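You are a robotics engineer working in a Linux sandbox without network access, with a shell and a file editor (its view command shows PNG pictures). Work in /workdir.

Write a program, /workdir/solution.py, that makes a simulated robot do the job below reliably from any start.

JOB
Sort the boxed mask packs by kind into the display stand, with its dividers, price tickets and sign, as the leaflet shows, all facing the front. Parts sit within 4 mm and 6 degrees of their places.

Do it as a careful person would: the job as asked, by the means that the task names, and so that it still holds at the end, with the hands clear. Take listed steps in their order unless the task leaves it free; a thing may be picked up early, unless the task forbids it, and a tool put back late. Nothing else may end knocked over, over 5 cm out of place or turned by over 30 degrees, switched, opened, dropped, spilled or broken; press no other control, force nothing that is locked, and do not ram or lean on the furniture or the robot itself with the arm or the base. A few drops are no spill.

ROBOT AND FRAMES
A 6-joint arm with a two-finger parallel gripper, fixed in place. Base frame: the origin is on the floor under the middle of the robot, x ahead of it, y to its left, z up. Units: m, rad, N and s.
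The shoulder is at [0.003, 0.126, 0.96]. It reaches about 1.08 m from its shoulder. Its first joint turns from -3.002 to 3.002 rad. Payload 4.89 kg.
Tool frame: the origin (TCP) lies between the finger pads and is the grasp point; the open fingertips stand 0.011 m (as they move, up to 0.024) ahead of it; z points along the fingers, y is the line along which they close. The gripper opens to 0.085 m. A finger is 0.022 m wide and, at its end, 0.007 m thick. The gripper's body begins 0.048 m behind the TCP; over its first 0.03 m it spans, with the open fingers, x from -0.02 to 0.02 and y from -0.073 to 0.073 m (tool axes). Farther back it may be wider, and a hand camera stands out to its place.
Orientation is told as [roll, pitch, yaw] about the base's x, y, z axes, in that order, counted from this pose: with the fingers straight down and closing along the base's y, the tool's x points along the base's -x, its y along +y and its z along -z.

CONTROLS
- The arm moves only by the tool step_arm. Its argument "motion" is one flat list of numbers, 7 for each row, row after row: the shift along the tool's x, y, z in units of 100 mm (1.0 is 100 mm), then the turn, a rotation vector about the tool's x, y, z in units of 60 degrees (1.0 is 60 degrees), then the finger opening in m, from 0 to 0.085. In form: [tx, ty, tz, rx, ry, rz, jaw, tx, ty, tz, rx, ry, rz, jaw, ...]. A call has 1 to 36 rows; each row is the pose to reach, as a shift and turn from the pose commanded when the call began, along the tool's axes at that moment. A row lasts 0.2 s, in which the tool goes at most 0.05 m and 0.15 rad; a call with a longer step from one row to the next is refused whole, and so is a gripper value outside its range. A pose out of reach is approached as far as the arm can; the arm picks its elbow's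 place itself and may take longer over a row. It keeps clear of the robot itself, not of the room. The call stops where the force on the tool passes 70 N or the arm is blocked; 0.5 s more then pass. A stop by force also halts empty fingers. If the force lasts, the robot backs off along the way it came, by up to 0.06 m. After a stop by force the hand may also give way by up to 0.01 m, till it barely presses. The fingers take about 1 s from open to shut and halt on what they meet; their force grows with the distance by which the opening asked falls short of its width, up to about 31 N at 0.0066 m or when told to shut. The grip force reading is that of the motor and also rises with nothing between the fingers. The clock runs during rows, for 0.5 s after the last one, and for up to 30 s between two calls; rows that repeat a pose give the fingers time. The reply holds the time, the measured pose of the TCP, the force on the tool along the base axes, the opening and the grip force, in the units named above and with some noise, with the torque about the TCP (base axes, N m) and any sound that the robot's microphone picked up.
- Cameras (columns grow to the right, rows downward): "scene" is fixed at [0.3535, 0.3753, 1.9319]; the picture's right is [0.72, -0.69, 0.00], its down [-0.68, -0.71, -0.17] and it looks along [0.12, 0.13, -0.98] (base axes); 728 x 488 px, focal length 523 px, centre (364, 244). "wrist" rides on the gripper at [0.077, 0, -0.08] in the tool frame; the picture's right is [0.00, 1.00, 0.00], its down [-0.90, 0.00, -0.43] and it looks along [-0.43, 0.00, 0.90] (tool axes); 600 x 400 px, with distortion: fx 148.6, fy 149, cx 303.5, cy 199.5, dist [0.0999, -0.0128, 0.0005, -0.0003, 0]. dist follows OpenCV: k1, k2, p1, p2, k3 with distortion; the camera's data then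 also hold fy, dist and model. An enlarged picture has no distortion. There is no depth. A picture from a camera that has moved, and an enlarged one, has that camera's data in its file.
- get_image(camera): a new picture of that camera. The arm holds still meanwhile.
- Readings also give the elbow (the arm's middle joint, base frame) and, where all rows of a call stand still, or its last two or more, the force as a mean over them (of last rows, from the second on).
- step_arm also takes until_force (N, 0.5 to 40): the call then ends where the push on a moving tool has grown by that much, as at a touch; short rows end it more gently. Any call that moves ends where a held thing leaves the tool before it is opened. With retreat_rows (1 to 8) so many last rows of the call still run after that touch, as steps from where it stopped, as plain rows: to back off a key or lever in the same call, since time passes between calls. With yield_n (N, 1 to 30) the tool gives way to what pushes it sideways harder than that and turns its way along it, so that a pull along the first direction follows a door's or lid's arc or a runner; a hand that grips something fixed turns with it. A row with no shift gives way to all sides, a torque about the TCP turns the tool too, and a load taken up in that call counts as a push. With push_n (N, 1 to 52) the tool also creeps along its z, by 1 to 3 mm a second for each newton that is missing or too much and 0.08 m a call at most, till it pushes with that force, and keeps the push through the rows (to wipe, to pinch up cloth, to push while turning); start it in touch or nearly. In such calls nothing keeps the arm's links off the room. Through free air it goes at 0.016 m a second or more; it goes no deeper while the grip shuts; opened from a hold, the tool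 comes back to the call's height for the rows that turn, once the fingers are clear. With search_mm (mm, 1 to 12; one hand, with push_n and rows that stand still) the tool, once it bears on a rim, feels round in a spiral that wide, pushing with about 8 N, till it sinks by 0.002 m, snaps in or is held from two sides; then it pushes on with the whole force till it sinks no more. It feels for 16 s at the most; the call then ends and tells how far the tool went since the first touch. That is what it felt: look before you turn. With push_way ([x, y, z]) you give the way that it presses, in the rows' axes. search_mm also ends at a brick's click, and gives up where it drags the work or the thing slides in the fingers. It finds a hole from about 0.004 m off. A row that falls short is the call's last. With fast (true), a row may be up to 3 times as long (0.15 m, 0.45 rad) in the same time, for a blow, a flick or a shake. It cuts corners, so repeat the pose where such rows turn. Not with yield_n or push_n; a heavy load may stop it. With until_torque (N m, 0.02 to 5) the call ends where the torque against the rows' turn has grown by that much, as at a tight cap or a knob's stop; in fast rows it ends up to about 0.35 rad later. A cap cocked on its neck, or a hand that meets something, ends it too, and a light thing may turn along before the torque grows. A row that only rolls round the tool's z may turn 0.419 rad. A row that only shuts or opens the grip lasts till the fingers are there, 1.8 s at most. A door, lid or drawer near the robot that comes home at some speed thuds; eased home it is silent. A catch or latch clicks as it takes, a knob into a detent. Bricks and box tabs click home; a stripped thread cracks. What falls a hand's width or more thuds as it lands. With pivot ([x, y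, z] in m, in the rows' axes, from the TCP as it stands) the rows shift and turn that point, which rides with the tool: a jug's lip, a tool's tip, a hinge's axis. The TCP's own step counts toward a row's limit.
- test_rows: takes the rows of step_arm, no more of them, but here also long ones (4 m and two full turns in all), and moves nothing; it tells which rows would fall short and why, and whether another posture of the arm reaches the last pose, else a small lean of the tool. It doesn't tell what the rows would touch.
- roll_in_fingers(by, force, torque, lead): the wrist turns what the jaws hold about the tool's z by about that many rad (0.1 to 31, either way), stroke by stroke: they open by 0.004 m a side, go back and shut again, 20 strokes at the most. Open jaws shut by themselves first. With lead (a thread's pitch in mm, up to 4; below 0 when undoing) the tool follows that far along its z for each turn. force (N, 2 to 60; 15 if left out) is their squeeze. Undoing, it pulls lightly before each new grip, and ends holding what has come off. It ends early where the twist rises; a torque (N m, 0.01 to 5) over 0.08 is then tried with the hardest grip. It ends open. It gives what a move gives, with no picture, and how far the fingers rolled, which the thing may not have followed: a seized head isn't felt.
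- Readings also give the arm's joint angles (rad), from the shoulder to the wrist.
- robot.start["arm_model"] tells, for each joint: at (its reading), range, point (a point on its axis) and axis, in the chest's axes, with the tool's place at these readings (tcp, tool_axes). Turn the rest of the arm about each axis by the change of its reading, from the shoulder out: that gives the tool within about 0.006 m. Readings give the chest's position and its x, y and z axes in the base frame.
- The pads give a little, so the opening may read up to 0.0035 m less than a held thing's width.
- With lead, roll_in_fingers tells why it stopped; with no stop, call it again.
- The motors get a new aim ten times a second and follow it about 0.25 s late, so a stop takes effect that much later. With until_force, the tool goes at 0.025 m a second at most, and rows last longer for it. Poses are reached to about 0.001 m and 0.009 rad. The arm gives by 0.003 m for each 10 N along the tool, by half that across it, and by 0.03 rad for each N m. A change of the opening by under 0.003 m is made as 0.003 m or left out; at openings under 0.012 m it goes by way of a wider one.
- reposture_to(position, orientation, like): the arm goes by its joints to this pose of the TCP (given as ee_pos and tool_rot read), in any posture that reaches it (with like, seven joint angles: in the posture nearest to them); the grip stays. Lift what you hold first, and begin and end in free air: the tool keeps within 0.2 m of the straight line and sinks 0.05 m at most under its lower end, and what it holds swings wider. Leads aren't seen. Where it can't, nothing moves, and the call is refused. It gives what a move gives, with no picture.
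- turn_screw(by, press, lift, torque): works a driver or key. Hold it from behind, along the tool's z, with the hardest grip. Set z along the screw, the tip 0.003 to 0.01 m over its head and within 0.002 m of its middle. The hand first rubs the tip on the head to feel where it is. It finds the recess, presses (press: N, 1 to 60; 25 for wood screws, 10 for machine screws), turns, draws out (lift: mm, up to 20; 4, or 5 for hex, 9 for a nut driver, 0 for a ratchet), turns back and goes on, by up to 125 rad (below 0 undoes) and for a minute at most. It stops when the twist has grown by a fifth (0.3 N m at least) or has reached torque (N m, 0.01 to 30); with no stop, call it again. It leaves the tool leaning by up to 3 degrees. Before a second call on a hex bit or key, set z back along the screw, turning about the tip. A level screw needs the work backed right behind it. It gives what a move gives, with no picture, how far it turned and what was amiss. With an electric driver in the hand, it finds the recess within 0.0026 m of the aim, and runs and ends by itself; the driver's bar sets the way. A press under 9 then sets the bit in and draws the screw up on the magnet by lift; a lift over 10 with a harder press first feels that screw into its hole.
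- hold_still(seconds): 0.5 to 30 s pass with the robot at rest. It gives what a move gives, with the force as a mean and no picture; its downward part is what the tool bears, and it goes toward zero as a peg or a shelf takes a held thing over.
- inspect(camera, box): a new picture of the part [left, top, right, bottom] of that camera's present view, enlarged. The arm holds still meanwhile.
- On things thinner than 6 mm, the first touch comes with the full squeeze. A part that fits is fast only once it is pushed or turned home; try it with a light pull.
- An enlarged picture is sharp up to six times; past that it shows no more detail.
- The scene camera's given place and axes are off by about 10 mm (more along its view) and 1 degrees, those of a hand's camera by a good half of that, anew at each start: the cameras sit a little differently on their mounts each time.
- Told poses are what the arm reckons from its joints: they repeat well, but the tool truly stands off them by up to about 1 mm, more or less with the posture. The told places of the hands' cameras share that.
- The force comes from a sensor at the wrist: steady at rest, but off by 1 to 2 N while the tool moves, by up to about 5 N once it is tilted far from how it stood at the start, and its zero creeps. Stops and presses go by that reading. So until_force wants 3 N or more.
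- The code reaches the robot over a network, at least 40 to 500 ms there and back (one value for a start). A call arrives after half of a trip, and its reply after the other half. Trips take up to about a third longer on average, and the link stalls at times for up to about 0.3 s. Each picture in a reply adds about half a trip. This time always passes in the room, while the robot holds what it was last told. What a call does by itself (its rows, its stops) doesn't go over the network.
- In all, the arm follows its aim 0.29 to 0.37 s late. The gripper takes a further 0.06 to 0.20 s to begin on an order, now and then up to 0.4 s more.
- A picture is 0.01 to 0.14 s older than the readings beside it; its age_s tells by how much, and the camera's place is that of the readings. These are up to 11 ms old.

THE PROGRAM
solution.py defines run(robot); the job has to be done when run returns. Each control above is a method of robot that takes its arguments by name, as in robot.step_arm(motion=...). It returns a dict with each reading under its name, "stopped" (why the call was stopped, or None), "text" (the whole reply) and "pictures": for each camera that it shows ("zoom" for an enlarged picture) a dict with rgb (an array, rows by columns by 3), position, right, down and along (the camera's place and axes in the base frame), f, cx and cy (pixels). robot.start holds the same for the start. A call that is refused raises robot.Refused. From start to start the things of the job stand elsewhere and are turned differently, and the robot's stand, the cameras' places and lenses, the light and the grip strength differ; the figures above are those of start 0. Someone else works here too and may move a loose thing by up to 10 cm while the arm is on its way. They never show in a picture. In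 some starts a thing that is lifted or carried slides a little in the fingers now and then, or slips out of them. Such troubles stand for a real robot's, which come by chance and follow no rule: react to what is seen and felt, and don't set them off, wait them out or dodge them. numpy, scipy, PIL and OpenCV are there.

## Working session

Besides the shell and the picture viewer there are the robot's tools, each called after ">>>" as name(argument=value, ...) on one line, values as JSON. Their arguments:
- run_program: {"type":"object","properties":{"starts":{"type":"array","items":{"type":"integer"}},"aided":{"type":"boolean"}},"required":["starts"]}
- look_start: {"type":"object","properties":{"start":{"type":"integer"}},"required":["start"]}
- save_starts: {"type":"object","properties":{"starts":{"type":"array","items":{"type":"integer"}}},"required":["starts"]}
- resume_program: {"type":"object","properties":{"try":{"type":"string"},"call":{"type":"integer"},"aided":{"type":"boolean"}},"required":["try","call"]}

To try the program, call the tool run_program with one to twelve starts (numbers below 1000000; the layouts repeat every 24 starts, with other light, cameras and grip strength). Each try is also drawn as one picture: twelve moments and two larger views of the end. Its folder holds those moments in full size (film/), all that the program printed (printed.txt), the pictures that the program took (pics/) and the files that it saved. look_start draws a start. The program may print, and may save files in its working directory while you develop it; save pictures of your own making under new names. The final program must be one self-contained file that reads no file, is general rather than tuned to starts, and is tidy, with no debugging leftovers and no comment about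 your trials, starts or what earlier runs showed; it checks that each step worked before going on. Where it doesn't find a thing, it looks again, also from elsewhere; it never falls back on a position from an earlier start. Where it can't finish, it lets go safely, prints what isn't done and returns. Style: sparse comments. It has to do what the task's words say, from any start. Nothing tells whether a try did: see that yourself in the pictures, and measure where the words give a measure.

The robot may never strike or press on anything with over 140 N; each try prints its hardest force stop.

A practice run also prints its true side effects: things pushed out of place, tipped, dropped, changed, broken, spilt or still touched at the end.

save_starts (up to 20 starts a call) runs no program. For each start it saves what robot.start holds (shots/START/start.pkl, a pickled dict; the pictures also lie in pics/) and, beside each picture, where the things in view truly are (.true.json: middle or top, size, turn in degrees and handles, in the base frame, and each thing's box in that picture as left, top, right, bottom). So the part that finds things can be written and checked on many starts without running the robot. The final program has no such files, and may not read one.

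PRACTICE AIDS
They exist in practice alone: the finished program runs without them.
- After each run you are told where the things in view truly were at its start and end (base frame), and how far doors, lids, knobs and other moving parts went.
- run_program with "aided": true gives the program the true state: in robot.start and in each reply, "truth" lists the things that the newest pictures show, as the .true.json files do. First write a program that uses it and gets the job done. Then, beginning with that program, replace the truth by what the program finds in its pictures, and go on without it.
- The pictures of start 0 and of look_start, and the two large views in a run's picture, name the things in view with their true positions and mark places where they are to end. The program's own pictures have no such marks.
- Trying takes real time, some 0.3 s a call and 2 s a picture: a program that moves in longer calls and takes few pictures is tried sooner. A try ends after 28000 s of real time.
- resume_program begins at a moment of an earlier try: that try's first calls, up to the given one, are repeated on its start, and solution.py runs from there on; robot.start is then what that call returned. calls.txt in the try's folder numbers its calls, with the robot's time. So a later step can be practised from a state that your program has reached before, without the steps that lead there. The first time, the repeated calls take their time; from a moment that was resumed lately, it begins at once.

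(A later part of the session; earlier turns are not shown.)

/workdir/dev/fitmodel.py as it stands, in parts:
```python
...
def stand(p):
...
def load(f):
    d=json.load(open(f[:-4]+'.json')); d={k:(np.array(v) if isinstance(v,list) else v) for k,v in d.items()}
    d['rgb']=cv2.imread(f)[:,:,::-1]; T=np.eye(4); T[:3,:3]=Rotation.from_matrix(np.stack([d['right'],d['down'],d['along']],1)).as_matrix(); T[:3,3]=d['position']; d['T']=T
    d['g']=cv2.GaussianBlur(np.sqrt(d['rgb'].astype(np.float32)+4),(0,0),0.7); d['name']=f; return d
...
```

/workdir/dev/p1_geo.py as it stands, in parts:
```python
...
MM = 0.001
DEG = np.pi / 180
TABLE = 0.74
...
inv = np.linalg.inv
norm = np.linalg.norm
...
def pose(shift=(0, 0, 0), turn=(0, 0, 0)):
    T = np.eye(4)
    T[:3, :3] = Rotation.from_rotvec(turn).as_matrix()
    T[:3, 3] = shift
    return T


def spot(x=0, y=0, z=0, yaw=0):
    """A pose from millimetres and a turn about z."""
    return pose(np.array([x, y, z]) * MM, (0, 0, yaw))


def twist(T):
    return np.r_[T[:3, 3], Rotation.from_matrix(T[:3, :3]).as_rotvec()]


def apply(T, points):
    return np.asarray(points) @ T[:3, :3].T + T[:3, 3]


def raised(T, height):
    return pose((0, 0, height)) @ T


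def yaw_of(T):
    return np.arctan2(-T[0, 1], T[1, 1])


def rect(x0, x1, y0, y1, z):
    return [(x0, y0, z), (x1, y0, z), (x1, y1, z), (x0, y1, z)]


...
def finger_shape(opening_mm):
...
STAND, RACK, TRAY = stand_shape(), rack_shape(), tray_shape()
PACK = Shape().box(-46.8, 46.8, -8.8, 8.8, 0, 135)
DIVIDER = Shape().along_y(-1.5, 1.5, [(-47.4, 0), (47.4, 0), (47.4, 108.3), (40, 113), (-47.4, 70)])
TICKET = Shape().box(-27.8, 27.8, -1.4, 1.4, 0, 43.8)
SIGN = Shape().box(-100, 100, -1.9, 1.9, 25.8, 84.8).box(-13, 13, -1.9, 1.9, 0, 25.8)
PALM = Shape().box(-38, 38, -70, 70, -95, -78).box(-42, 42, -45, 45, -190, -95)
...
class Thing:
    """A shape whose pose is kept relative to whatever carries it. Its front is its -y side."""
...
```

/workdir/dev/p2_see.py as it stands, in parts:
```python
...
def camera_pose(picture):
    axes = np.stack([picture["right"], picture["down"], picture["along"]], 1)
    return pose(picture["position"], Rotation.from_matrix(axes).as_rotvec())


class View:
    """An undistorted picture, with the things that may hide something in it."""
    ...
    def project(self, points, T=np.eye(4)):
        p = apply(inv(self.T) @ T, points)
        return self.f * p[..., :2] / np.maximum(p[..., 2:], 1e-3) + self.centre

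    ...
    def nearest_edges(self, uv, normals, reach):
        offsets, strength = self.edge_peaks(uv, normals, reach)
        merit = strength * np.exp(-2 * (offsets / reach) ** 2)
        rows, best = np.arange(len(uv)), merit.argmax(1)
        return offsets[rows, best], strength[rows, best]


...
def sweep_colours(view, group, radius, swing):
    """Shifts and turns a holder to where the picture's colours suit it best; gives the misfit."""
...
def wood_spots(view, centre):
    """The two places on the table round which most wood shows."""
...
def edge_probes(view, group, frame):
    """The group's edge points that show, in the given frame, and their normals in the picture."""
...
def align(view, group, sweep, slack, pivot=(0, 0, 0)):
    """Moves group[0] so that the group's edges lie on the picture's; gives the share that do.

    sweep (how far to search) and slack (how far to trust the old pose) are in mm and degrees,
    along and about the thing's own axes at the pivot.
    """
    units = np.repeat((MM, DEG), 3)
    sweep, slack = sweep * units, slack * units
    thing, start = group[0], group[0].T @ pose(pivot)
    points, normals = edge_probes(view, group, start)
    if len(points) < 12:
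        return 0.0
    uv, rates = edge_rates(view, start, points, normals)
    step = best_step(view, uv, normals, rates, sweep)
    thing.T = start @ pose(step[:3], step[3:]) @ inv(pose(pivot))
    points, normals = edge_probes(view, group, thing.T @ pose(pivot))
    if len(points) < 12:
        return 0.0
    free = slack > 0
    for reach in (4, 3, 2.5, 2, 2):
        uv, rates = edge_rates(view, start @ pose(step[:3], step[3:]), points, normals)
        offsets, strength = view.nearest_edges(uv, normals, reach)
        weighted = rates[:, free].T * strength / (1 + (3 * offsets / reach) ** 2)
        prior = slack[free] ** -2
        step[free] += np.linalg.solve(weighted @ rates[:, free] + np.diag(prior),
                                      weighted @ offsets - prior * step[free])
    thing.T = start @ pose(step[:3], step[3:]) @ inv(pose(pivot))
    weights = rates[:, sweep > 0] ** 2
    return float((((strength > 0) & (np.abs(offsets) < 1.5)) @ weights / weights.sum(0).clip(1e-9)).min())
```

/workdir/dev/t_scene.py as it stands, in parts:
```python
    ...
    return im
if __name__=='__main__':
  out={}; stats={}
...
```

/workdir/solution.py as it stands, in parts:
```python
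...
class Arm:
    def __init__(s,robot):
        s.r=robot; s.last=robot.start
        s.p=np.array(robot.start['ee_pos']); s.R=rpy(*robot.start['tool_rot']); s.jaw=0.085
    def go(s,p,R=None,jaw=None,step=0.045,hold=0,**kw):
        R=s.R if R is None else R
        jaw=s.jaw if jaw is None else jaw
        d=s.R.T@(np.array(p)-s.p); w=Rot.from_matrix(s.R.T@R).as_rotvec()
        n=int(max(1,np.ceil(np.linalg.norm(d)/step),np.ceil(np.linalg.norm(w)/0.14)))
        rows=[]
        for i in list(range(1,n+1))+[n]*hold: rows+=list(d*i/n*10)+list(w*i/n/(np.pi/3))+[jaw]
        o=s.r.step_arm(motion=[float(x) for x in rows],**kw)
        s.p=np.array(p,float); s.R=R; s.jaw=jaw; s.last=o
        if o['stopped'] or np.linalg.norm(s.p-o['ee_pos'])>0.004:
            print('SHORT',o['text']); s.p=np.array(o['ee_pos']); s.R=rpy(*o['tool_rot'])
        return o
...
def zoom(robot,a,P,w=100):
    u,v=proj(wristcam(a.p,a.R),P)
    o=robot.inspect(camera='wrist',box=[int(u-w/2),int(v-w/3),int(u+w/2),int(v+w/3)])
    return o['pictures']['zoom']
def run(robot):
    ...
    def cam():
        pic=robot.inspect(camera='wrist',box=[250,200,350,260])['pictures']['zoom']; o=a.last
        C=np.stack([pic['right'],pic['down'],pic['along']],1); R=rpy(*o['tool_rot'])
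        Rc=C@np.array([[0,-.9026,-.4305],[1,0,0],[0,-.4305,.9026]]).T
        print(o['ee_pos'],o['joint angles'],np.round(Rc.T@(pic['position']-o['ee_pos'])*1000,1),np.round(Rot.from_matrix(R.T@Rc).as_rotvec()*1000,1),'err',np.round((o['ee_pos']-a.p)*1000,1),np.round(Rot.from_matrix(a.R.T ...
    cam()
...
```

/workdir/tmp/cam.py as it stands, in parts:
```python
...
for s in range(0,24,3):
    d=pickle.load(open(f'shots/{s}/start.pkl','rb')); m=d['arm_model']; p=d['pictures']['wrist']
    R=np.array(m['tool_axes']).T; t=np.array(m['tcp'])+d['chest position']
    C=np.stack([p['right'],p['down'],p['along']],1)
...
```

```bash
cd /workdir; cat > dev/p3_arm.py <<'E'


# Moving

DOWN = pose(turn=(0, np.pi, 0))
CAMERA = spot(77, 0, -79.4, 90 * DEG) @ pose(turn=(-0.445, 0, 0))
CLEAR = TABLE + 0.21
SPAN = 0.8145


class Trouble(Exception):
    """A step did not work."""


def turned_about(T, point, turn):
    return pose(point, turn) @ pose(-np.asarray(point)) @ T


class Arm:
    def __init__(self, robot):
        self.robot, start = robot, robot.start
        self.shoulder = np.add(start["chest position"], start["arm_model"]["point"][0])
        self.hand = Thing("hand", PALM, None)
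        self.fingers = Thing("fingers", finger_shape(85), None, self.hand)
        self.offset, self.jaw = np.zeros(3), 0.085
        self.note(start)

    def note(self, reply):
        turn = Rotation.from_euler("xyz", reply["tool_rot"]).as_rotvec()
        self.hand.T = pose(self.offset + reply["ee_pos"], turn) @ DOWN
        self.width, self.force = reply["gripper_width"], np.array(reply["contact_force"])
        self.fingers.shape = finger_shape(round(self.width / MM))

    def wrist(self, position, axis):
        """The centres of the three wrist joints, from the hand inward."""
        last = position - 0.2417 * axis
        x, y, _ = last - self.shoulder
        bearing = np.arctan2(y, x) - np.arcsin(min(0.127 / np.hypot(x, y), 1))
        side = np.array([-np.sin(bearing), np.cos(bearing), 0])
        link = np.cross(axis, side)
        middle = last - 0.1 * link / norm(link)
        return np.array([last, middle, middle - 0.127 * side])

    def span(self, T):
        return norm(self.wrist(T[:3, 3], T[:3, 2])[2] - self.shoulder)

    def roll(self, T):
        """The angle of the last joint."""
        last, middle, _ = self.wrist(T[:3, 3], T[:3, 2])
        return np.arctan2((last - middle) @ T[:3, 1], (middle - last) @ T[:3, 0])

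    def rolled(self, position, axis, roll):
        last, middle, _ = self.wrist(position, axis)
        link = (last - middle) / 0.1
        x = -np.cos(roll) * link - np.sin(roll) * np.cross(axis, link)
        return pose(position, Rotation.from_matrix(np.stack([x, np.cross(axis, x), axis], 1)).as_rotvec())

    def leaned(self, T, pivot):
        """The pose, leaned toward the robot about the pivot as far as the arm's reach needs."""
        axis = np.cross(pivot - self.shoulder, (0, 0, 1))
        for lean in np.arange(0, 0.9, 0.01):
            leaning = turned_about(T, pivot, lean * axis / norm(axis))
            if self.span(leaning) <= SPAN:
                break
        return leaning

    def lowest(self, T, outline):
        """The lowest point of the hand, the wrist and an outline given in the tool's frame."""
        points = np.r_[apply(T, outline), apply(T, PALM.corners), self.wrist(T[:3, 3], T[:3, 2]) - (0, 0, 0.06)]
        return points[points[:, 2].argmin()]

    def shaft(self, T, outline, top=CLEAR):
        """Poses from this one straight up, until everything is above the top."""
        foot = apply(T, outline)
        foot = foot[foot[:, 2] < foot[:, 2].min() + 0.01].mean(0)
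        poses, height = [T], 0
        while (missing := top - self.lowest(poses[-1], outline)[2]) > 0.1 * MM:
            height += min(missing, 0.015)
            poses.append(self.leaned(raised(T, height), foot + (0, 0, height)))
        return poses

    def flight(self, goal, outline, top=CLEAR):
        """Poses to the goal that keep everything above the top and the last joint in its range."""
        poses = self.shaft(self.hand.T, outline, top)
        a, b = poses[-1], self.shaft(goal, outline, top)[-1]
        rolls = self.roll(a), self.roll(b)
        count = int(max(norm(b[:3, 3] - a[:3, 3]) / 0.04,
                        np.hypot(rolls[1] - rolls[0], norm(b[:3, 2] - a[:3, 2])) / 0.1)) + 1
        for share in np.arange(1, count) / count:
            blend = a + share * (b - a)
            T = self.rolled(blend[:3, 3], blend[:3, 2] / norm(blend[:3, 2]), np.interp(share, (0, 1), rolls))
            poses.append(self.shaft(self.leaned(T, self.lowest(T, outline)), outline, top)[-1])
        return poses[1:] + self.shaft(goal, outline, top)[::-1]

    def move(self, poses, stride=0.04, **stops):
        """Goes through the poses; tells whether it came to the last."""
        rows, last = [], self.hand.T
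        for T in poses:
            step = twist(inv(last) @ T)
            count = int(max(norm(step[:3]) / stride, norm(step[3:]) / 0.13)) + 1
            rows += [last @ pose(*np.split(step * (i + 1) / count, 2)) for i in range(count)]
            last = T
        rows.append(last)
        while rows:
            steps = [twist(inv(self.hand.T) @ T) for T in rows[:36]]
            steps = list(itertools.takewhile(lambda step: norm(step[3:]) < 2.8, steps))
            motion = [[*step[:3] * 10, *step[3:] / (60 * DEG), self.jaw] for step in steps]
            reply = self.robot.step_arm(motion=np.ravel(motion).tolist(), **stops)
            self.note(reply)
            if reply["stopped"] or norm(self.hand.T[:3, 3] - rows[len(steps) - 1][:3, 3]) > 0.006:
                return False
            rows = rows[len(steps):]
        return True

    def set_jaw(self, opening):
        self.jaw = float(opening)
        self.note(self.robot.step_arm(motion=[0, 0, 0, 0, 0, 0, self.jaw] * 2))

    def picture(self, points):
        """An enlarged picture from the hand's camera that holds these points."""
        lens = self.robot.start["pictures"]["wrist"]
        p = apply(inv(self.hand.T @ CAMERA), points)
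        xy = np.clip(p[:, :2] / np.maximum(p[:, 2:], 0.01), (-1.3, -1), (1.3, 1))
        r2 = (xy ** 2).sum(1, keepdims=True)
        uv = lens["f"] * xy * (1 + lens["dist"][0] * r2 + lens["dist"][1] * r2 ** 2) + (lens["cx"], lens["cy"])
        size = np.array(lens["rgb"].shape[1::-1])
        half = size / 2 * np.clip((np.ptp(uv, axis=0) / size).max(), 1 / 6, 0.8)
        middle = np.clip((uv.min(0) + uv.max(0)) / 2, half, size - half)
        reply = self.robot.inspect(camera="wrist", box=np.r_[middle - half, middle + half].round().astype(int).tolist())
        picture = reply["pictures"]["zoom"]
        self.note(reply)
        # The camera's place, not the joints' reckoning, is what all that is seen is measured from.
        told = camera_pose(picture) @ inv(CAMERA)
        self.offset += told[:3, 3] - self.hand.T[:3, 3]
        self.hand.T = told
        return picture
E
cat > dev/p4_job.py <<'E'


# The job

def padded(points, margin):
    return np.concatenate([points + margin * np.array(d) for d in ((1, 1, 0), (1, -1, 0), (-1, 1, 0), (-1, -1, 0))])


class Job:
    def __init__(self, robot):
        self.robot, self.arm, self.mount = robot, Arm(robot), np.eye(4)
        self.stand, self.rack = Thing("stand", STAND, "stand"), Thing("rack", RACK, "rack")
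        self.trays = [Thing("tray", TRAY, "wood") for _ in range(2)]
        self.holders = [self.stand, self.rack, *self.trays]
        self.dividers = [Thing("divider", DIVIDER, "divider", self.rack, spot(x, 0, 7)) for x in (-120, 0, 120)]
        self.tickets = [Thing("ticket", TICKET, "any", self.rack, spot(x, -38, 7)) for x in (-135, -45, 45, 135)]
        self.sign = Thing("sign", SIGN, "sign", self.rack, spot(0, 38, 9))
        self.packs = [Thing("pack", PACK, "any", tray, spot(0, 43 * slot, 4))
                      for tray in self.trays for slot in np.arange(-2.5, 3)]
        self.parts = [*self.dividers, *self.packs, *self.tickets, self.sign]
        self.things = [self.arm.fingers, self.arm.hand, *self.holders, *self.parts]

    def group(self, holder):
        return [holder] + [part for part in self.parts if part.parent is holder]

    def outline(self):
        """Corners of the fingers and of what they hold, in the tool's frame."""
        return np.concatenate([apply(t.local, t.shape.corners) for t in self.things if t.parent is self.arm.hand])

    def fly(self, goal):
        if not self.arm.move(self.arm.flight(goal, self.outline())):
            raise Trouble("the arm was stopped on its way")

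    def look(self, points):
        return View(self.arm.picture(points), self.things, self.mount)

    def look_at(self, holder, margin):
        return self.look(padded(np.concatenate([thing.corners for thing in self.group(holder)]), margin))

    def find_from_above(self, side):
        camera = camera_pose(self.robot.start["pictures"]["scene"])
        aim = camera[:3, 3] + camera[:3, 2] * (TABLE - camera[2, 3]) / camera[2, 2]
        bearing = np.arctan2(aim[1], aim[0]) + side * 60 * DEG
        self.fly(spot(420 * np.cos(bearing), 420 * np.sin(bearing), 1080, bearing) @ DOWN)
        view = View(self.robot.get_image(camera="scene")["pictures"]["scene"], self.holders + self.parts)
        places = list(wood_spots(view, aim))
        middle = np.mean(places, 0)
        misfits = []
        for holder, place, radius in zip(self.holders, [middle, middle, *places], (0.25, 0.3, 0.11, 0.11)):
            holder.T = pose(place, (0, 0, np.arctan2(middle[1], middle[0]) - 90 * DEG))
            misfits.append(sweep_colours(view, self.group(holder), radius, 42 * DEG))
        print("scene", np.round(misfits, 2))
        return max(misfits) < 0.34

    def view_from(self, holder, x, y, z, heading):
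        """Puts the camera at a place in the holder's frame, with the fingers down."""
        T = holder.T @ spot(x, y, z, heading * DEG) @ DOWN @ pose(-CAMERA[:3, 3])
        self.fly(self.arm.leaned(T, (T @ CAMERA)[:3, 3]))

    def survey(self):
        left, right = sorted(self.trays, key=lambda tray: (inv(self.stand.T) @ tray.T)[0, 3])
        stations = [(right, 0, -195, 390, 90), (right, 0, -65, 390, 90), (self.stand, 130, -40, 400, 180),
                    (self.rack, 0, -200, 320, 90), (self.stand, 0, -140, 380, 90), (self.stand, -130, -40, 400, 0),
                    (left, 0, -195, 390, 90), (left, 0, -65, 390, 90)]
        sightings, seen = [], set()
        for holder, *station in stations:
            self.view_from(holder, *station)
            group = self.group(holder)
            if holder not in seen:
                misfit = sweep_colours(self.look_at(holder, 0.07), group, 0.13, 18 * DEG)
                print("sweep", holder.name, round(misfit, 2))
                self.view_from(holder, *station)
                seen.add(holder)
            view = self.look_at(holder, 0.02)
            sweep_colours(view, group, 0.024, 6 * DEG)
            score = align(view, group, (8, 8, 12, 0, 0, 1.5), (10, 10, 10, 1.5, 1.5, 3))
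            score = align(view, group, (2, 2, 2, 0, 0, 0.4), (10, 10, 10, 1.5, 1.5, 3))
            sightings.append(sighting(view, group))
            holder.T = level(holder.T)
        self.mount, error = calibrate(sightings)
        print("mount", np.round(twist(self.mount) * 1000, 1), "error", np.round(error, 2))


def run(robot):
    job = Job(robot)
    job.find_from_above(-1) or job.find_from_above(1)
    job.survey()
E
cat >> dev/p2_see.py <<'E'


def sighting(view, group):
    """Where the edges of a holder, already aligned, lie in a picture."""
    points, normals = edge_probes(view, group, group[0].T)
    uv = view.project(points, group[0].T)
    offsets, strength = view.nearest_edges(uv, normals, 2)
    found = strength > 0.3
    return view, group[0], points[found], normals[found], (uv + offsets[:, None] * normals)[found]


def calibrate(sightings):
    """The camera's error on its mount that, with the holders on the table, explains the sightings."""
    holders = list(dict.fromkeys(holder for _, holder, *_ in sightings))
    starts = [holder.T for holder in holders]

    def errors(q):
        for holder, start, (x, y, yaw) in zip(holders, starts, q[6:].reshape(-1, 3)):
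            holder.T = start @ pose((x, y, 0), (0, 0, yaw))
        out = []
        for view, holder, points, normals, uv in sightings:
            view.T = view.told @ pose(q[:3], q[3:6])
            out.append(((view.project(points, holder.T) - uv) * normals).sum(1))
        return out

    q = least_squares(lambda q: np.concatenate(errors(q)), np.zeros(6 + 3 * len(holders)),
                      loss="soft_l1", f_scale=0.7, x_scale=MM).x
    return pose(q[:3], q[3:6]), [np.median(np.abs(error)) for error in errors(q)]
E
python - <<'E'
s=open('/workdir/dev/p1_geo.py').read()
s=s.replace('''def rect(''','''def level(T, height=TABLE):
    return pose((T[0, 3], T[1, 3], height), (0, 0, yaw_of(T)))


def rect(''')
open('/workdir/dev/p1_geo.py','w').write(s)
s=open('/workdir/dev/p2_see.py').read()
s=s.replace("sweep, slack = sweep * units, slack * units","sweep, slack = units * sweep, units * slack")
open('/workdir/dev/p2_see.py','w').write(s)
E
cat > dev/dbg.py <<'E'


# ---- debug hooks (not in the final program)
import pickle as _pk, time as _time, traceback as _tb
_SH = dict(STAND=STAND, RACK=RACK, TRAY=TRAY, PACK=PACK, DIVIDER=DIVIDER, TICKET=TICKET, SIGN=SIGN, PALM=PALM)
_D = dict(n=0, job=None, f=None)
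def _snap():
    j = _D['job']; nm = {id(v): k for k, v in _SH.items()}
    return [(t.name, nm.get(id(t.shape), round(j.arm.width / MM)), t.paint, j.things.index(t.parent) if t.parent else None, t.local.copy()) for t in j.things]
def _log(*rec):
    if _D['f'] is None: _D['f'] = open('log.pkl', 'wb')
    _pk.dump(rec, _D['f']); _D['f'].flush()
_vi = View.__init__
def _vinit(self, picture, things, mount=np.eye(4)):
    _vi(self, picture, things, mount); _D['n'] += 1; self.n = _D['n']
    _log('view', self.n, {k: v for k, v in picture.items() if k != 'rgb'}, cv2.imencode('.png', picture['rgb'])[1].tobytes(), mount, _snap())
View.__init__ = _vinit
_ji = Job.__init__
def _jinit(self, robot):
    _ji(self, robot); _D['job'] = self
Job.__init__ = _jinit
def _wrap(fn):
    def w(view, group, *a, **k):
        before, T0 = _snap(), group[0].T
        r = fn(view, group, *a, **k)
        idx = [_D['job'].things.index(t) for t in group]
        d = twist(inv(T0) @ group[0].T) / np.repeat((MM, DEG), 3)
        print(f'   [v{view.n} {fn.__name__} {group[0].name}{idx[0]} f={view.f:.0f}] {r:.2f} d=' + ' '.join(f'{x:.1f}' for x in d))
        _log(fn.__name__, view.n, idx, a, k, r, before, _snap())
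        return r
    return w
align = _wrap(align); sweep_colours = _wrap(sweep_colours)
class _Spy:
    def __init__(s, r): s._r = r; s.start = r.start; s.Refused = r.Refused; s.n = 0
    def __getattr__(s, name):
        def call(**k):
            o = getattr(s._r, name)(**k); s.n += 1; s.last = o
            extra = [l for l in o['text'].split('\n') if l.split(':')[0] not in ('time_s', 'ee_pos', 'tool_rot', 'contact_force', 'torque', 'gripper_width', 'gripper_force', 'joint angles', 'elbow', 'chest position', 'chest axes')]
            if name == 'step_arm' and (extra or o['stopped']): print(f'   <call {s.n} t={o["time_s"]} stopped={o["stopped"]} F={o["contact_force"]}', ' | '.join(extra)[:300])
            _log('call', s.n, name, k, {a: b for a, b in o.items() if a != 'pictures'})
            return o
        return call
_run = run
def run(robot):
    t0 = _time.time(); spy = _Spy(robot)
    try: _run(spy)
    except Exception: print(_tb.format_exc())
    print(f'real {_time.time() - t0:.0f}s cpu {_time.process_time():.0f}s calls {spy.n} views {_D["n"]} robot time {spy.last["time_s"]}')
E
cat > dev/build.sh <<'E'
#!/bin/bash
cd /workdir; cat dev/p1_geo.py dev/p2_see.py dev/p3_arm.py dev/p4_job.py > solution.py
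for x in "$@"; do [ "$x" = debug ] && x=dev/dbg.py; cat $x >> solution.py; done
python -m py_compile solution.py && wc -l solution.py
E
chmod +x dev/build.sh; dev/build.sh debug
```

```text
747 solution.py
```

>>> run_program(starts=[0], aided=true)

```text
start 0: the program crashed; ended at 14 s after 4 calls; force stops 0; side effects: none; picture: runs/009_start0/film.png
truly, at the start (base frame, m): mask display stand middle [0.536, 0.712, 0.835], turned -44.0 degrees; lane divider middle [0.324, 0.654, 0.803], turned -134.0 degrees; lane divider middle [0.41, 0.57, 0.803], turned -134.0 degrees; lane divider middle [0.496, 0.486, 0.803], turned -134.0 degrees; black price ticket middle [0.415, 0.512, 0.769], turned -44.0 degrees; green price ticket middle [0.287, 0.638, 0.769], turned -44.0 degrees; white price ticket middle [0.48, 0.449, 0.769], turned -44.0 degrees; pink price ticket middle [0.351, 0.575, 0.769], turned -44.0 degrees; mask sign middle [0.437, 0.598, 0.791], turned -44.0 degrees; boxed kids mask pack middle [0.142, 0.817, 0.811], turned -53.0 degrees; boxed cloth mask pack middle [0.177, 0.842, 0.811], turned -53.0 degrees; boxed pale mask pack middle [0.211, 0.868, 0.811], turned -53.0 degrees; boxed cloth mask pack middle [0.246, 0.894, 0.811], turned 127.0 degrees; boxed kids mask pack middle [0.28, 0.919, 0.811], turned -53.0 degrees; boxed cloth mask pack middle [0.315, 0.945, 0.811], turned -53.0 degrees; boxed pink mask pack middle [0.629, 0.35, 0.811], turned -51.0 degrees
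truly, at the end (base frame, m): mask display stand middle [0.536, 0.712, 0.835], turned -44.0 degrees; lane divider middle [0.324, 0.654, 0.803], turned -134.0 degrees; lane divider middle [0.41, 0.57, 0.803], turned -134.0 degrees; lane divider middle [0.496, 0.486, 0.803], turned -134.0 degrees; black price ticket middle [0.415, 0.512, 0.769], turned -44.0 degrees; green price ticket middle [0.287, 0.638, 0.769], turned -44.0 degrees; white price ticket middle [0.48, 0.449, 0.769], turned -44.0 degrees; pink price ticket middle [0.351, 0.575, 0.769], turned -44.0 degrees; mask sign middle [0.437, 0.598, 0.791], turned -44.0 degrees; boxed kids mask pack middle [0.142, 0.817, 0.811], turned -53.0 degrees; boxed cloth mask pack middle [0.177, 0.842, 0.811], turned -53.0 degrees; boxed pale mask pack middle [0.211, 0.868, 0.811], turned -53.0 degrees; boxed cloth mask pack middle [0.246, 0.894, 0.811], turned 127.0 degrees; boxed kids mask pack middle [0.28, 0.919, 0.811], turned -53.0 degrees; boxed cloth mask pack middle [0.315, 0.945, 0.811], turned -53.0 degrees; boxed pink mask pack middle [0.629, 0.35, 0.811], turned -51.0 degrees
   <call 1 t=3.2 stopped=None F=[-0.1, 0.0, 0.1] joints allow a turn about the tool's z of: [3.316, -2.618]
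   [v1 sweep_colours stand2 f=523] 0.20 d=26.7 151.5 0.0 0.0 0.0 -6.0
   [v1 sweep_colours rack3 f=523] 0.23 d=9.5 -35.8 0.0 0.0 0.0 -8.0
   [v1 sweep_colours tray4 f=523] 0.26 d=-20.7 46.2 0.0 0.0 0.0 -16.0
   [v1 sweep_colours tray5 f=523] 0.27 d=50.5 80.9 0.0 0.0 0.0 -14.0
scene [0.2  0.23 0.26 0.27]
   <call 3 t=13.8 stopped=None F=[0.1, -0.9, 0.2] joints allow a turn about the tool's z of: [3.316, -2.618]
Traceback (most recent call last):
  File "solution.py", line 745, in run
    try: _run(spy)
         ~~~~^^^^^
  File "solution.py", line 699, in run
    job.survey()
    ~~~~~~~~~~^^
  File "solution.py", line 682, in survey
    misfit = sweep_colours(self.look_at(holder, 0.07), group, 0.13, 18 * DEG)
                           ~~~~~~~~~~~~^^^^^^^^^^^^^^
  File "solution.py", line 650, in look_at
    return self.look(padded(np.concatenate([thing.corners for thing in self.group(holder)]), margin))
           ~~~~~~~~~^^^^^^^^^^^^^^^^^^^^^^^^^^^^^^^^^^^^^^^^^^^^^^^^^^^^^^^^^^^^^^^^^^^^^^^^^^^^^^^^^
  File "solution.py", line 647, in look
    return View(self.arm.picture(points), self.things, self.mount)
                ~~~~~~~~~~~~~~~~^^^^^^^^
  File "solution.py", line 607, in picture
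    self.note(reply)
    ~~~~~~~~~^^^^^^^
  File "solution.py", line 505, in note
    turn = Rotation.from_euler("xyz", reply["tool_rot"]).as_rotvec()
                                      ~~~~~^^^^^^^^^^^^
KeyError: 'tool_rot'

Traceback (most recent call last):
  File "solution.py", line 747, in run
    print(f'real {_time.time() - t0:.0f}s cpu {_time.process_time():.0f}s calls {spy.n} views {_D["n"]} robot time {spy.last["time_s"]}')
                                                                                                                    ~~~~~~~~^^^^^^^^^^
KeyError: 'time_s'
```

```bash
cd /workdir; python - <<'E'
s=open('dev/p3_arm.py').read()
s=s.replace('''        reply = self.robot.inspect(camera="wrist", box=np.r_[middle - half, middle + half].round().astype(int).tolist())
        picture = reply["pictures"]["zoom"]
        self.note(reply)
''','''        box = np.r_[middle - half, middle + half].round().astype(int).tolist()
        picture = self.robot.inspect(camera="wrist", box=box)["pictures"]["zoom"]
''')
open('dev/p3_arm.py','w').write(s)
s=open('dev/dbg.py').read()
s=s.replace("_D = dict(n=0, job=None, f=None)\n","""_D = dict(n=0, job=None, f=None, t=open('dbg.txt', 'w'))
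import builtins as _b
def dbg(*a): _b.print(*a, file=_D['t'], flush=True)
def print(*a): dbg(*a); _b.print(*a)
""")
s=s.replace("        print(f'   [v","        dbg(f'   [v").replace("print(f'   <call","dbg(f'   <call").replace("s.n += 1; s.last = o","s.n += 1; s.t = o.get('time_s', getattr(s, 't', 0))").replace('{spy.last["time_s"]}','{spy.t}')
s=s.replace("'chest axes')]","'chest axes', \"joints allow a turn about the tool's z of\")]")
open('dev/dbg.py','w').write(s)
s=open('dev/p4_job.py').read()
s=s.replace('print("scene"','dbg("scene"').replace('print("sweep"','dbg("sweep"')
open('dev/p4_job.py','w').write(s)
E
dev/build.sh debug
cat > dev/ov.py <<'E'
# ov.py RUNDIR out cols scale view... : overlays of the state after the last fit of each view (vNb = before fits)
import sys,pickle,os
exec(''.join(open(f'/workdir/dev/{p}.py').read() for p in ('p1_geo','p2_see','p3_arm')))
SH=dict(STAND=STAND,RACK=RACK,TRAY=TRAY,PACK=PACK,DIVIDER=DIVIDER,TICKET=TICKET,SIGN=SIGN,PALM=PALM)
def records(run):
    import glob
    f=open(glob.glob(f'/workdir/runs/{run}*/log.pkl')[0] if '/' not in run else run+'/log.pkl','rb')
    while True:
        try: yield pickle.load(f)
        except EOFError: return
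def restore(snap):
    th=[Thing(n,SH[s] if s in SH else finger_shape(s),p,None,l) for n,s,p,_,l in snap]
    for t,r in zip(th,snap): t.parent=None if r[3] is None else th[r[3]]
    return th
def mkview(rec,snap=None):
    pic=dict(rec[2]); pic['rgb']=cv2.imdecode(np.frombuffer(rec[3],np.uint8),1)
    th=restore(snap or rec[5]); return View(pic,th,rec[4]),th
def overlay(view,things,sc=1,g=0.7):
    im=cv2.resize((255*(view.rgb[:,:,::-1]/255.)**g).astype(np.uint8),None,fx=sc,fy=sc,interpolation=cv2.INTER_CUBIC if sc>=1 else cv2.INTER_AREA)
    for t in things:
        P,N=edge_probes(view,[t],np.eye(4))
        if len(P):
            for u in view.project(P): cv2.circle(im,tuple((((u+.5)*sc-.5)*16).astype(int)),8,(0,0,255) if t.paint is None else (0,255,0) if t.parent is None else (255,255,0),-1,cv2.LINE_AA,4)
    return im
def sheet(out,ims,cols):
    H=max(i.shape[0] for i in ims); W=max(i.shape[1] for i in ims)
    ims=[np.pad(i,((0,H-i.shape[0]),(0,W-i.shape[1]),(0,0))) for i in ims]
    while len(ims)%cols: ims.append(ims[0]*0)
    cv2.imwrite(out,np.vstack([np.hstack(ims[i:i+cols]) for i in range(0,len(ims),cols)]))
if __name__=='__main__':
    run,out,cols,sc=sys.argv[1],sys.argv[2],int(sys.argv[3]),float(sys.argv[4]); V={}; A={}
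    for r in records(run):
        if r[0]=='view': V[r[1]]=r
        elif r[0]!='call': A[r[1]]=r[-1]
    ims=[]
    for a in sys.argv[5:]:
        n=int(a.rstrip('br')); v,th=mkview(V[n],None if a.endswith('b') else A.get(n))
        im=overlay(v,[] if a.endswith('r') else th,sc); cv2.putText(im,a,(3,16),0,0.6,(0,0,255),2); ims.append(im)
    sheet(out,ims,cols)
E
```

```text
749 solution.py
```

>>> run_program(starts=[0], aided=true)

```text
start 0: the program ran to its end; ended at 19 s after 6 calls; force stops 0; side effects: none; picture: runs/010_start0/film.png
truly, at the start (base frame, m): mask display stand middle [0.536, 0.712, 0.835], turned -44.0 degrees; lane divider middle [0.324, 0.654, 0.803], turned -134.0 degrees; lane divider middle [0.41, 0.57, 0.803], turned -134.0 degrees; lane divider middle [0.496, 0.486, 0.803], turned -134.0 degrees; black price ticket middle [0.415, 0.512, 0.769], turned -44.0 degrees; green price ticket middle [0.287, 0.638, 0.769], turned -44.0 degrees; white price ticket middle [0.48, 0.449, 0.769], turned -44.0 degrees; pink price ticket middle [0.351, 0.575, 0.769], turned -44.0 degrees; mask sign middle [0.437, 0.598, 0.791], turned -44.0 degrees; boxed kids mask pack middle [0.142, 0.817, 0.811], turned -53.0 degrees; boxed cloth mask pack middle [0.177, 0.842, 0.811], turned -53.0 degrees; boxed pale mask pack middle [0.211, 0.868, 0.811], turned -53.0 degrees; boxed cloth mask pack middle [0.246, 0.894, 0.811], turned 127.0 degrees; boxed kids mask pack middle [0.28, 0.919, 0.811], turned -53.0 degrees; boxed cloth mask pack middle [0.315, 0.945, 0.811], turned -53.0 degrees; boxed pink mask pack middle [0.629, 0.35, 0.811], turned -51.0 degrees
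truly, at the end (base frame, m): mask display stand middle [0.536, 0.712, 0.835], turned -44.0 degrees; lane divider middle [0.324, 0.654, 0.803], turned -134.0 degrees; lane divider middle [0.41, 0.57, 0.803], turned -134.0 degrees; lane divider middle [0.496, 0.486, 0.803], turned -134.0 degrees; black price ticket middle [0.415, 0.512, 0.769], turned -44.0 degrees; green price ticket middle [0.287, 0.638, 0.769], turned -44.0 degrees; white price ticket middle [0.48, 0.449, 0.769], turned -44.0 degrees; pink price ticket middle [0.351, 0.575, 0.769], turned -44.0 degrees; mask sign middle [0.437, 0.598, 0.791], turned -44.0 degrees; boxed kids mask pack middle [0.142, 0.817, 0.811], turned -53.0 degrees; boxed cloth mask pack middle [0.177, 0.842, 0.811], turned -53.0 degrees; boxed pale mask pack middle [0.211, 0.868, 0.811], turned -53.0 degrees; boxed cloth mask pack middle [0.246, 0.894, 0.811], turned 127.0 degrees; boxed kids mask pack middle [0.28, 0.919, 0.811], turned -53.0 degrees; boxed cloth mask pack middle [0.315, 0.945, 0.811], turned -53.0 degrees; boxed pink mask pack middle [0.629, 0.35, 0.811], turned -51.0 degrees
  return _methods._mean(a, axis=axis, dtype=dtype,
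  ret = um.true_divide(
Traceback (most recent call last):
  File "solution.py", line 747, in run
    try: _run(spy)
         ~~~~^^^^^
  File "solution.py", line 698, in run
    job.survey()
    ~~~~~~~~~~^^
  File "solution.py", line 689, in survey
    sightings.append(sighting(view, group))
                     ~~~~~~~~^^^^^^^^^^^^^
  File "solution.py", line 455, in sighting
    offsets, strength = view.nearest_edges(uv, normals, 2)
                        ~~~~~~~~~~~~~~~~~~^^^^^^^^^^^^^^^^
  File "solution.py", line 307, in nearest_edges
    offsets, strength = self.edge_peaks(uv, normals, reach)
                        ~~~~~~~~~~~~~~~^^^^^^^^^^^^^^^^^^^^
  File "solution.py", line 299, in edge_peaks
    strip = self.sample(self.smooth, uv[:, None, None] + across + along).mean(2)
            ~~~~~~~~~~~^^^^^^^^^^^^^^^^^^^^^^^^^^^^^^^^^^^^^^^^^^^^^^^^^
  File "solution.py", line 275, in sample
    flat = uv.reshape(len(uv), -1, 2).astype(np.float32)
           ~~~~~~~~~~^^^^^^^^^^^^^^^^
ValueError: cannot reshape array of size 0 into shape (0,newaxis,2)

real 22s cpu 10s calls 6 views 3 robot time 18.2
```

```bash
cd /workdir; cat runs/010_start0/dbg.txt | head -20; python dev/ov.py 010 tmp/a.png 3 0.9 1 2b 2 3b 3
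```

```text
   [v1 sweep_colours stand2 f=523] 0.20 d=26.7 151.5 0.0 0.0 0.0 -6.0
   [v1 sweep_colours rack3 f=523] 0.23 d=9.5 -35.8 0.0 0.0 0.0 -8.0
   [v1 sweep_colours tray4 f=523] 0.26 d=-20.7 46.2 0.0 0.0 0.0 -16.0
   [v1 sweep_colours tray5 f=523] 0.27 d=50.5 80.9 0.0 0.0 0.0 -14.0
scene [0.2  0.23 0.26 0.27]
   [v2 sweep_colours tray5 f=317] 0.50 d=-73.7 -200.9 0.0 0.0 0.0 -34.2
sweep tray 0.5
   [v3 sweep_colours tray5 f=456] 0.50 d=38.6 -97.8 0.0 0.0 0.0 -22.2
   [v3 align tray5 f=456] 0.00 d=0.0 0.0 0.0 0.0 0.0 0.0
   [v3 align tray5 f=456] 0.00 d=0.0 0.0 0.0 0.0 0.0 0.0
Traceback (most recent call last):
  File "solution.py", line 747, in run
    try: _run(spy)
         ~~~~^^^^^
  File "solution.py", line 698, in run
    job.survey()
    ~~~~~~~~~~^^
  File "solution.py", line 689, in survey
    sightings.append(sighting(view, group))
                     ~~~~~~~~^^^^^^^^^^^^^
```

View /workdir/tmp/a.png

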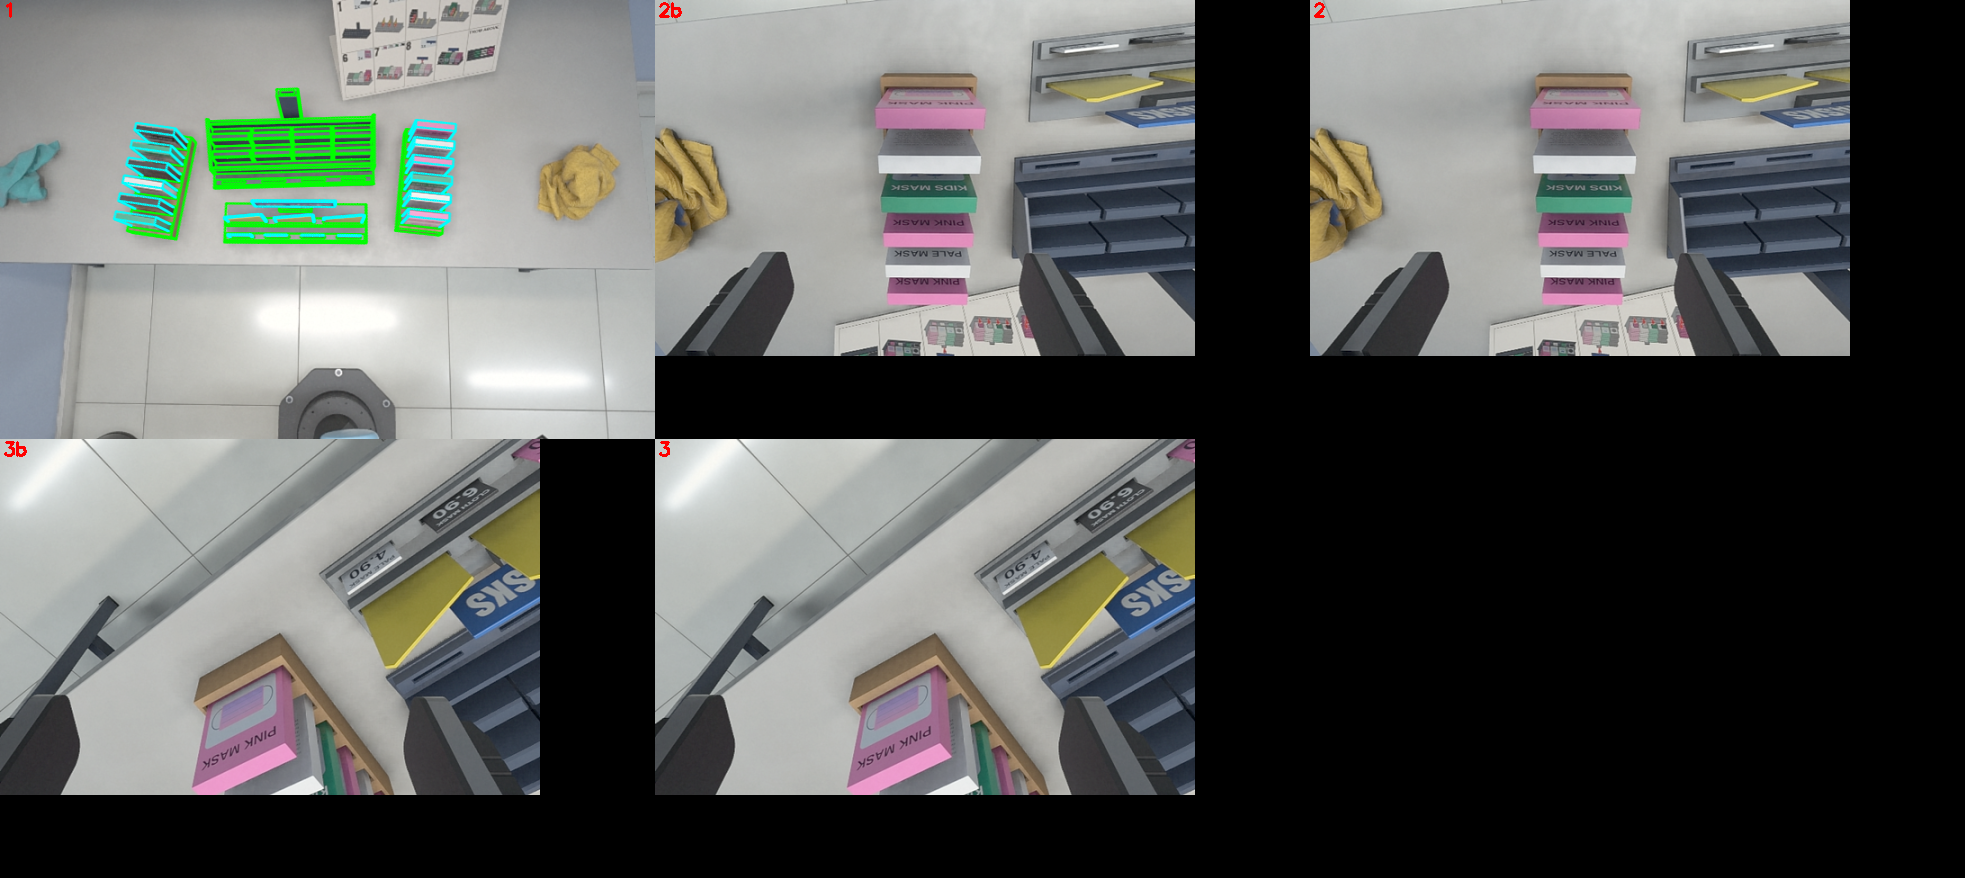

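```bash
cd /workdir; python - <<'E'
s=open('dev/p3_arm.py').read()
s=s.replace('''        self.hand = Thing("hand", PALM, None)
        self.fingers = Thing("fingers", finger_shape(85), None, self.hand)
''','''        self.hand = Thing("hand", finger_shape(85), None)
''').replace("self.fingers.shape =","self.hand.shape =")
open('dev/p3_arm.py','w').write(s)
s=open('dev/p4_job.py').read()
s=s.replace("[self.arm.fingers, self.arm.hand, *self.holders","[self.arm.hand, *self.holders")
s=s.replace('''        return np.concatenate([apply(t.local, t.shape.corners) for t in self.things if t.parent is self.arm.hand])''','''        hand = self.arm.hand
        return apply(inv(hand.T), np.concatenate([thing.corners for thing in self.group(hand)]))''')
open('dev/p4_job.py','w').write(s)
E
dev/build.sh debug
```

```text
749 solution.py
```

>>> run_program(starts=[0], aided=true)

```text
start 0: the program ran to its end; ended at 64 s after 26 calls; force stops 0; side effects: none; picture: runs/011_start0/film.png
truly, at the start (base frame, m): mask display stand middle [0.536, 0.712, 0.835], turned -44.0 degrees; lane divider middle [0.324, 0.654, 0.803], turned -134.0 degrees; lane divider middle [0.41, 0.57, 0.803], turned -134.0 degrees; lane divider middle [0.496, 0.486, 0.803], turned -134.0 degrees; black price ticket middle [0.415, 0.512, 0.769], turned -44.0 degrees; green price ticket middle [0.287, 0.638, 0.769], turned -44.0 degrees; white price ticket middle [0.48, 0.449, 0.769], turned -44.0 degrees; pink price ticket middle [0.351, 0.575, 0.769], turned -44.0 degrees; mask sign middle [0.437, 0.598, 0.791], turned -44.0 degrees; boxed kids mask pack middle [0.142, 0.817, 0.811], turned -53.0 degrees; boxed cloth mask pack middle [0.177, 0.842, 0.811], turned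 -53.0 degrees; boxed pale mask pack middle [0.211, 0.868, 0.811], turned -53.0 degrees; boxed cloth mask pack middle [0.246, 0.894, 0.811], turned 127.0 degrees; boxed kids mask pack middle [0.28, 0.919, 0.811], turned -53.0 degrees; boxed cloth mask pack middle [0.315, 0.945, 0.811], turned -53.0 degrees; boxed pink mask pack middle [0.629, 0.35, 0.811], turned -51.0 degrees
truly, at the end (base frame, m): mask display stand middle [0.536, 0.712, 0.835], turned -44.0 degrees; lane divider middle [0.324, 0.654, 0.803], turned -134.0 degrees; lane divider middle [0.41, 0.57, 0.803], turned -134.0 degrees; lane divider middle [0.496, 0.486, 0.803], turned -134.0 degrees; black price ticket middle [0.415, 0.512, 0.769], turned -44.0 degrees; green price ticket middle [0.287, 0.638, 0.769], turned -44.0 degrees; white price ticket middle [0.48, 0.449, 0.769], turned -44.0 degrees; pink price ticket middle [0.351, 0.575, 0.769], turned -44.0 degrees; mask sign middle [0.437, 0.598, 0.791], turned -44.0 degrees; boxed kids mask pack middle [0.142, 0.817, 0.811], turned -53.0 degrees; boxed cloth mask pack middle [0.177, 0.842, 0.811], turned -53.0 degrees; boxed pale mask pack middle [0.211, 0.868, 0.811], turned -53.0 degrees; boxed cloth mask pack middle [0.246, 0.894, 0.811], turned 127.0 degrees; boxed kids mask pack middle [0.28, 0.919, 0.811], turned -53.0 degrees; boxed cloth mask pack middle [0.315, 0.945, 0.811], turned -53.0 degrees; boxed pink mask pack middle [0.629, 0.35, 0.811], turned -51.0 degrees
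mount [ 5.6 -4.5  9.9 10.8 -4.8 -4.2] error [0.2  0.25 0.29 0.36 0.22 0.27 0.25 0.18]
real 73s cpu 25s calls 26 views 13 robot time 63.4
```

```bash
cd /workdir; tail -n +6 runs/011_start0/dbg.txt | cut -c1-200; python dev/ov.py 011 tmp/a.png 3 1 3 4 6 8 9 10 12 13 12r
```

```text
   [v2 sweep_colours tray4 f=316] 0.30 d=-9.5 -16.8 0.0 0.0 0.0 1.8
sweep tray 0.3
   [v3 sweep_colours tray4 f=440] 0.28 d=1.0 1.1 0.0 0.0 0.0 0.0
   [v3 align tray4 f=440] 1.00 d=3.0 -5.5 12.5 0.6 0.2 -2.2
   [v3 align tray4 f=440] 1.00 d=0.0 -0.0 0.0 -0.0 -0.0 -0.0
   [v4 sweep_colours tray4 f=333] 0.36 d=-3.2 -3.2 0.0 0.0 0.0 -0.1
   [v4 align tray4 f=333] 0.98 d=2.9 2.9 11.9 0.4 0.3 0.1
   [v4 align tray4 f=333] 0.98 d=-0.0 0.4 -0.1 0.2 0.0 0.0
   [v5 sweep_colours stand1 f=248] 0.26 d=-17.3 -13.7 0.0 0.0 0.0 -2.0
sweep stand 0.26
   [v6 sweep_colours stand1 f=272] 0.25 d=-3.5 2.2 0.0 0.0 0.0 0.0
   [v6 align stand1 f=272] 0.93 d=5.9 -3.1 12.4 -0.3 0.3 0.2
   [v6 align stand1 f=272] 0.93 d=-0.0 0.0 -0.0 0.0 0.0 0.0
   [v7 sweep_colours rack2 f=310] 0.29 d=-6.2 -13.0 0.0 0.0 0.0 -1.3
sweep rack 0.29
   [v8 sweep_colours rack2 f=428] 0.32 d=-0.0 2.1 0.0 0.0 0.0 1.4
   [v8 align rack2 f=428] 0.92 d=-0.5 -5.8 12.5 1.0 0.3 -0.3
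   [v8 align rack2 f=428] 0.92 d=-0.0 -0.0 0.0 0.0 0.0 0.0
   [v9 sweep_colours stand1 f=411] 0.21 d=2.5 2.4 0.0 0.0 0.0 -0.0
   [v9 align stand1 f=411] 0.96 d=5.1 -1.9 12.5 0.8 0.3 -0.1
   [v9 align stand1 f=411] 0.96 d=-0.0 0.0 0.0 0.0 0.0 -0.0
   [v10 sweep_colours stand1 f=269] 0.26 d=11.9 -5.2 0.0 0.0 0.0 0.0
   [v10 align stand1 f=269] 0.61 d=-8.8 -1.8 11.9 0.5 -0.3 0.0
   [v10 align stand1 f=269] 0.92 d=-2.8 0.1 1.2 0.2 -0.4 -0.0
   [v11 sweep_colours tray3 f=316] 0.29 d=-7.4 -9.5 0.0 0.0 0.0 -2.0
sweep tray 0.29
   [v12 sweep_colours tray3 f=440] 0.30 d=-5.4 0.2 0.0 0.0 0.0 0.7
   [v12 align tray3 f=440] 0.99 d=1.9 -4.8 13.5 0.9 0.5 0.0
   [v12 align tray3 f=440] 0.99 d=-0.0 -0.0 0.0 -0.0 0.0 0.0
   [v13 sweep_colours tray3 f=363] 0.34 d=0.3 -2.1 0.0 0.0 0.0 0.0
   [v13 align tray3 f=363] 0.97 d=1.6 -0.4 10.1 0.8 0.5 -0.0
   [v13 align tray3 f=363] 0.95 d=-0.0 -0.0 -0.2 -0.1 0.0 0.0
mount [ 5.6 -4.5  9.9 10.8 -4.8 -4.2] error [0.2  0.25 0.29 0.36 0.22 0.27 0.25 0.18]
real 73s cpu 25s calls 26 views 13 robot time 63.4
```

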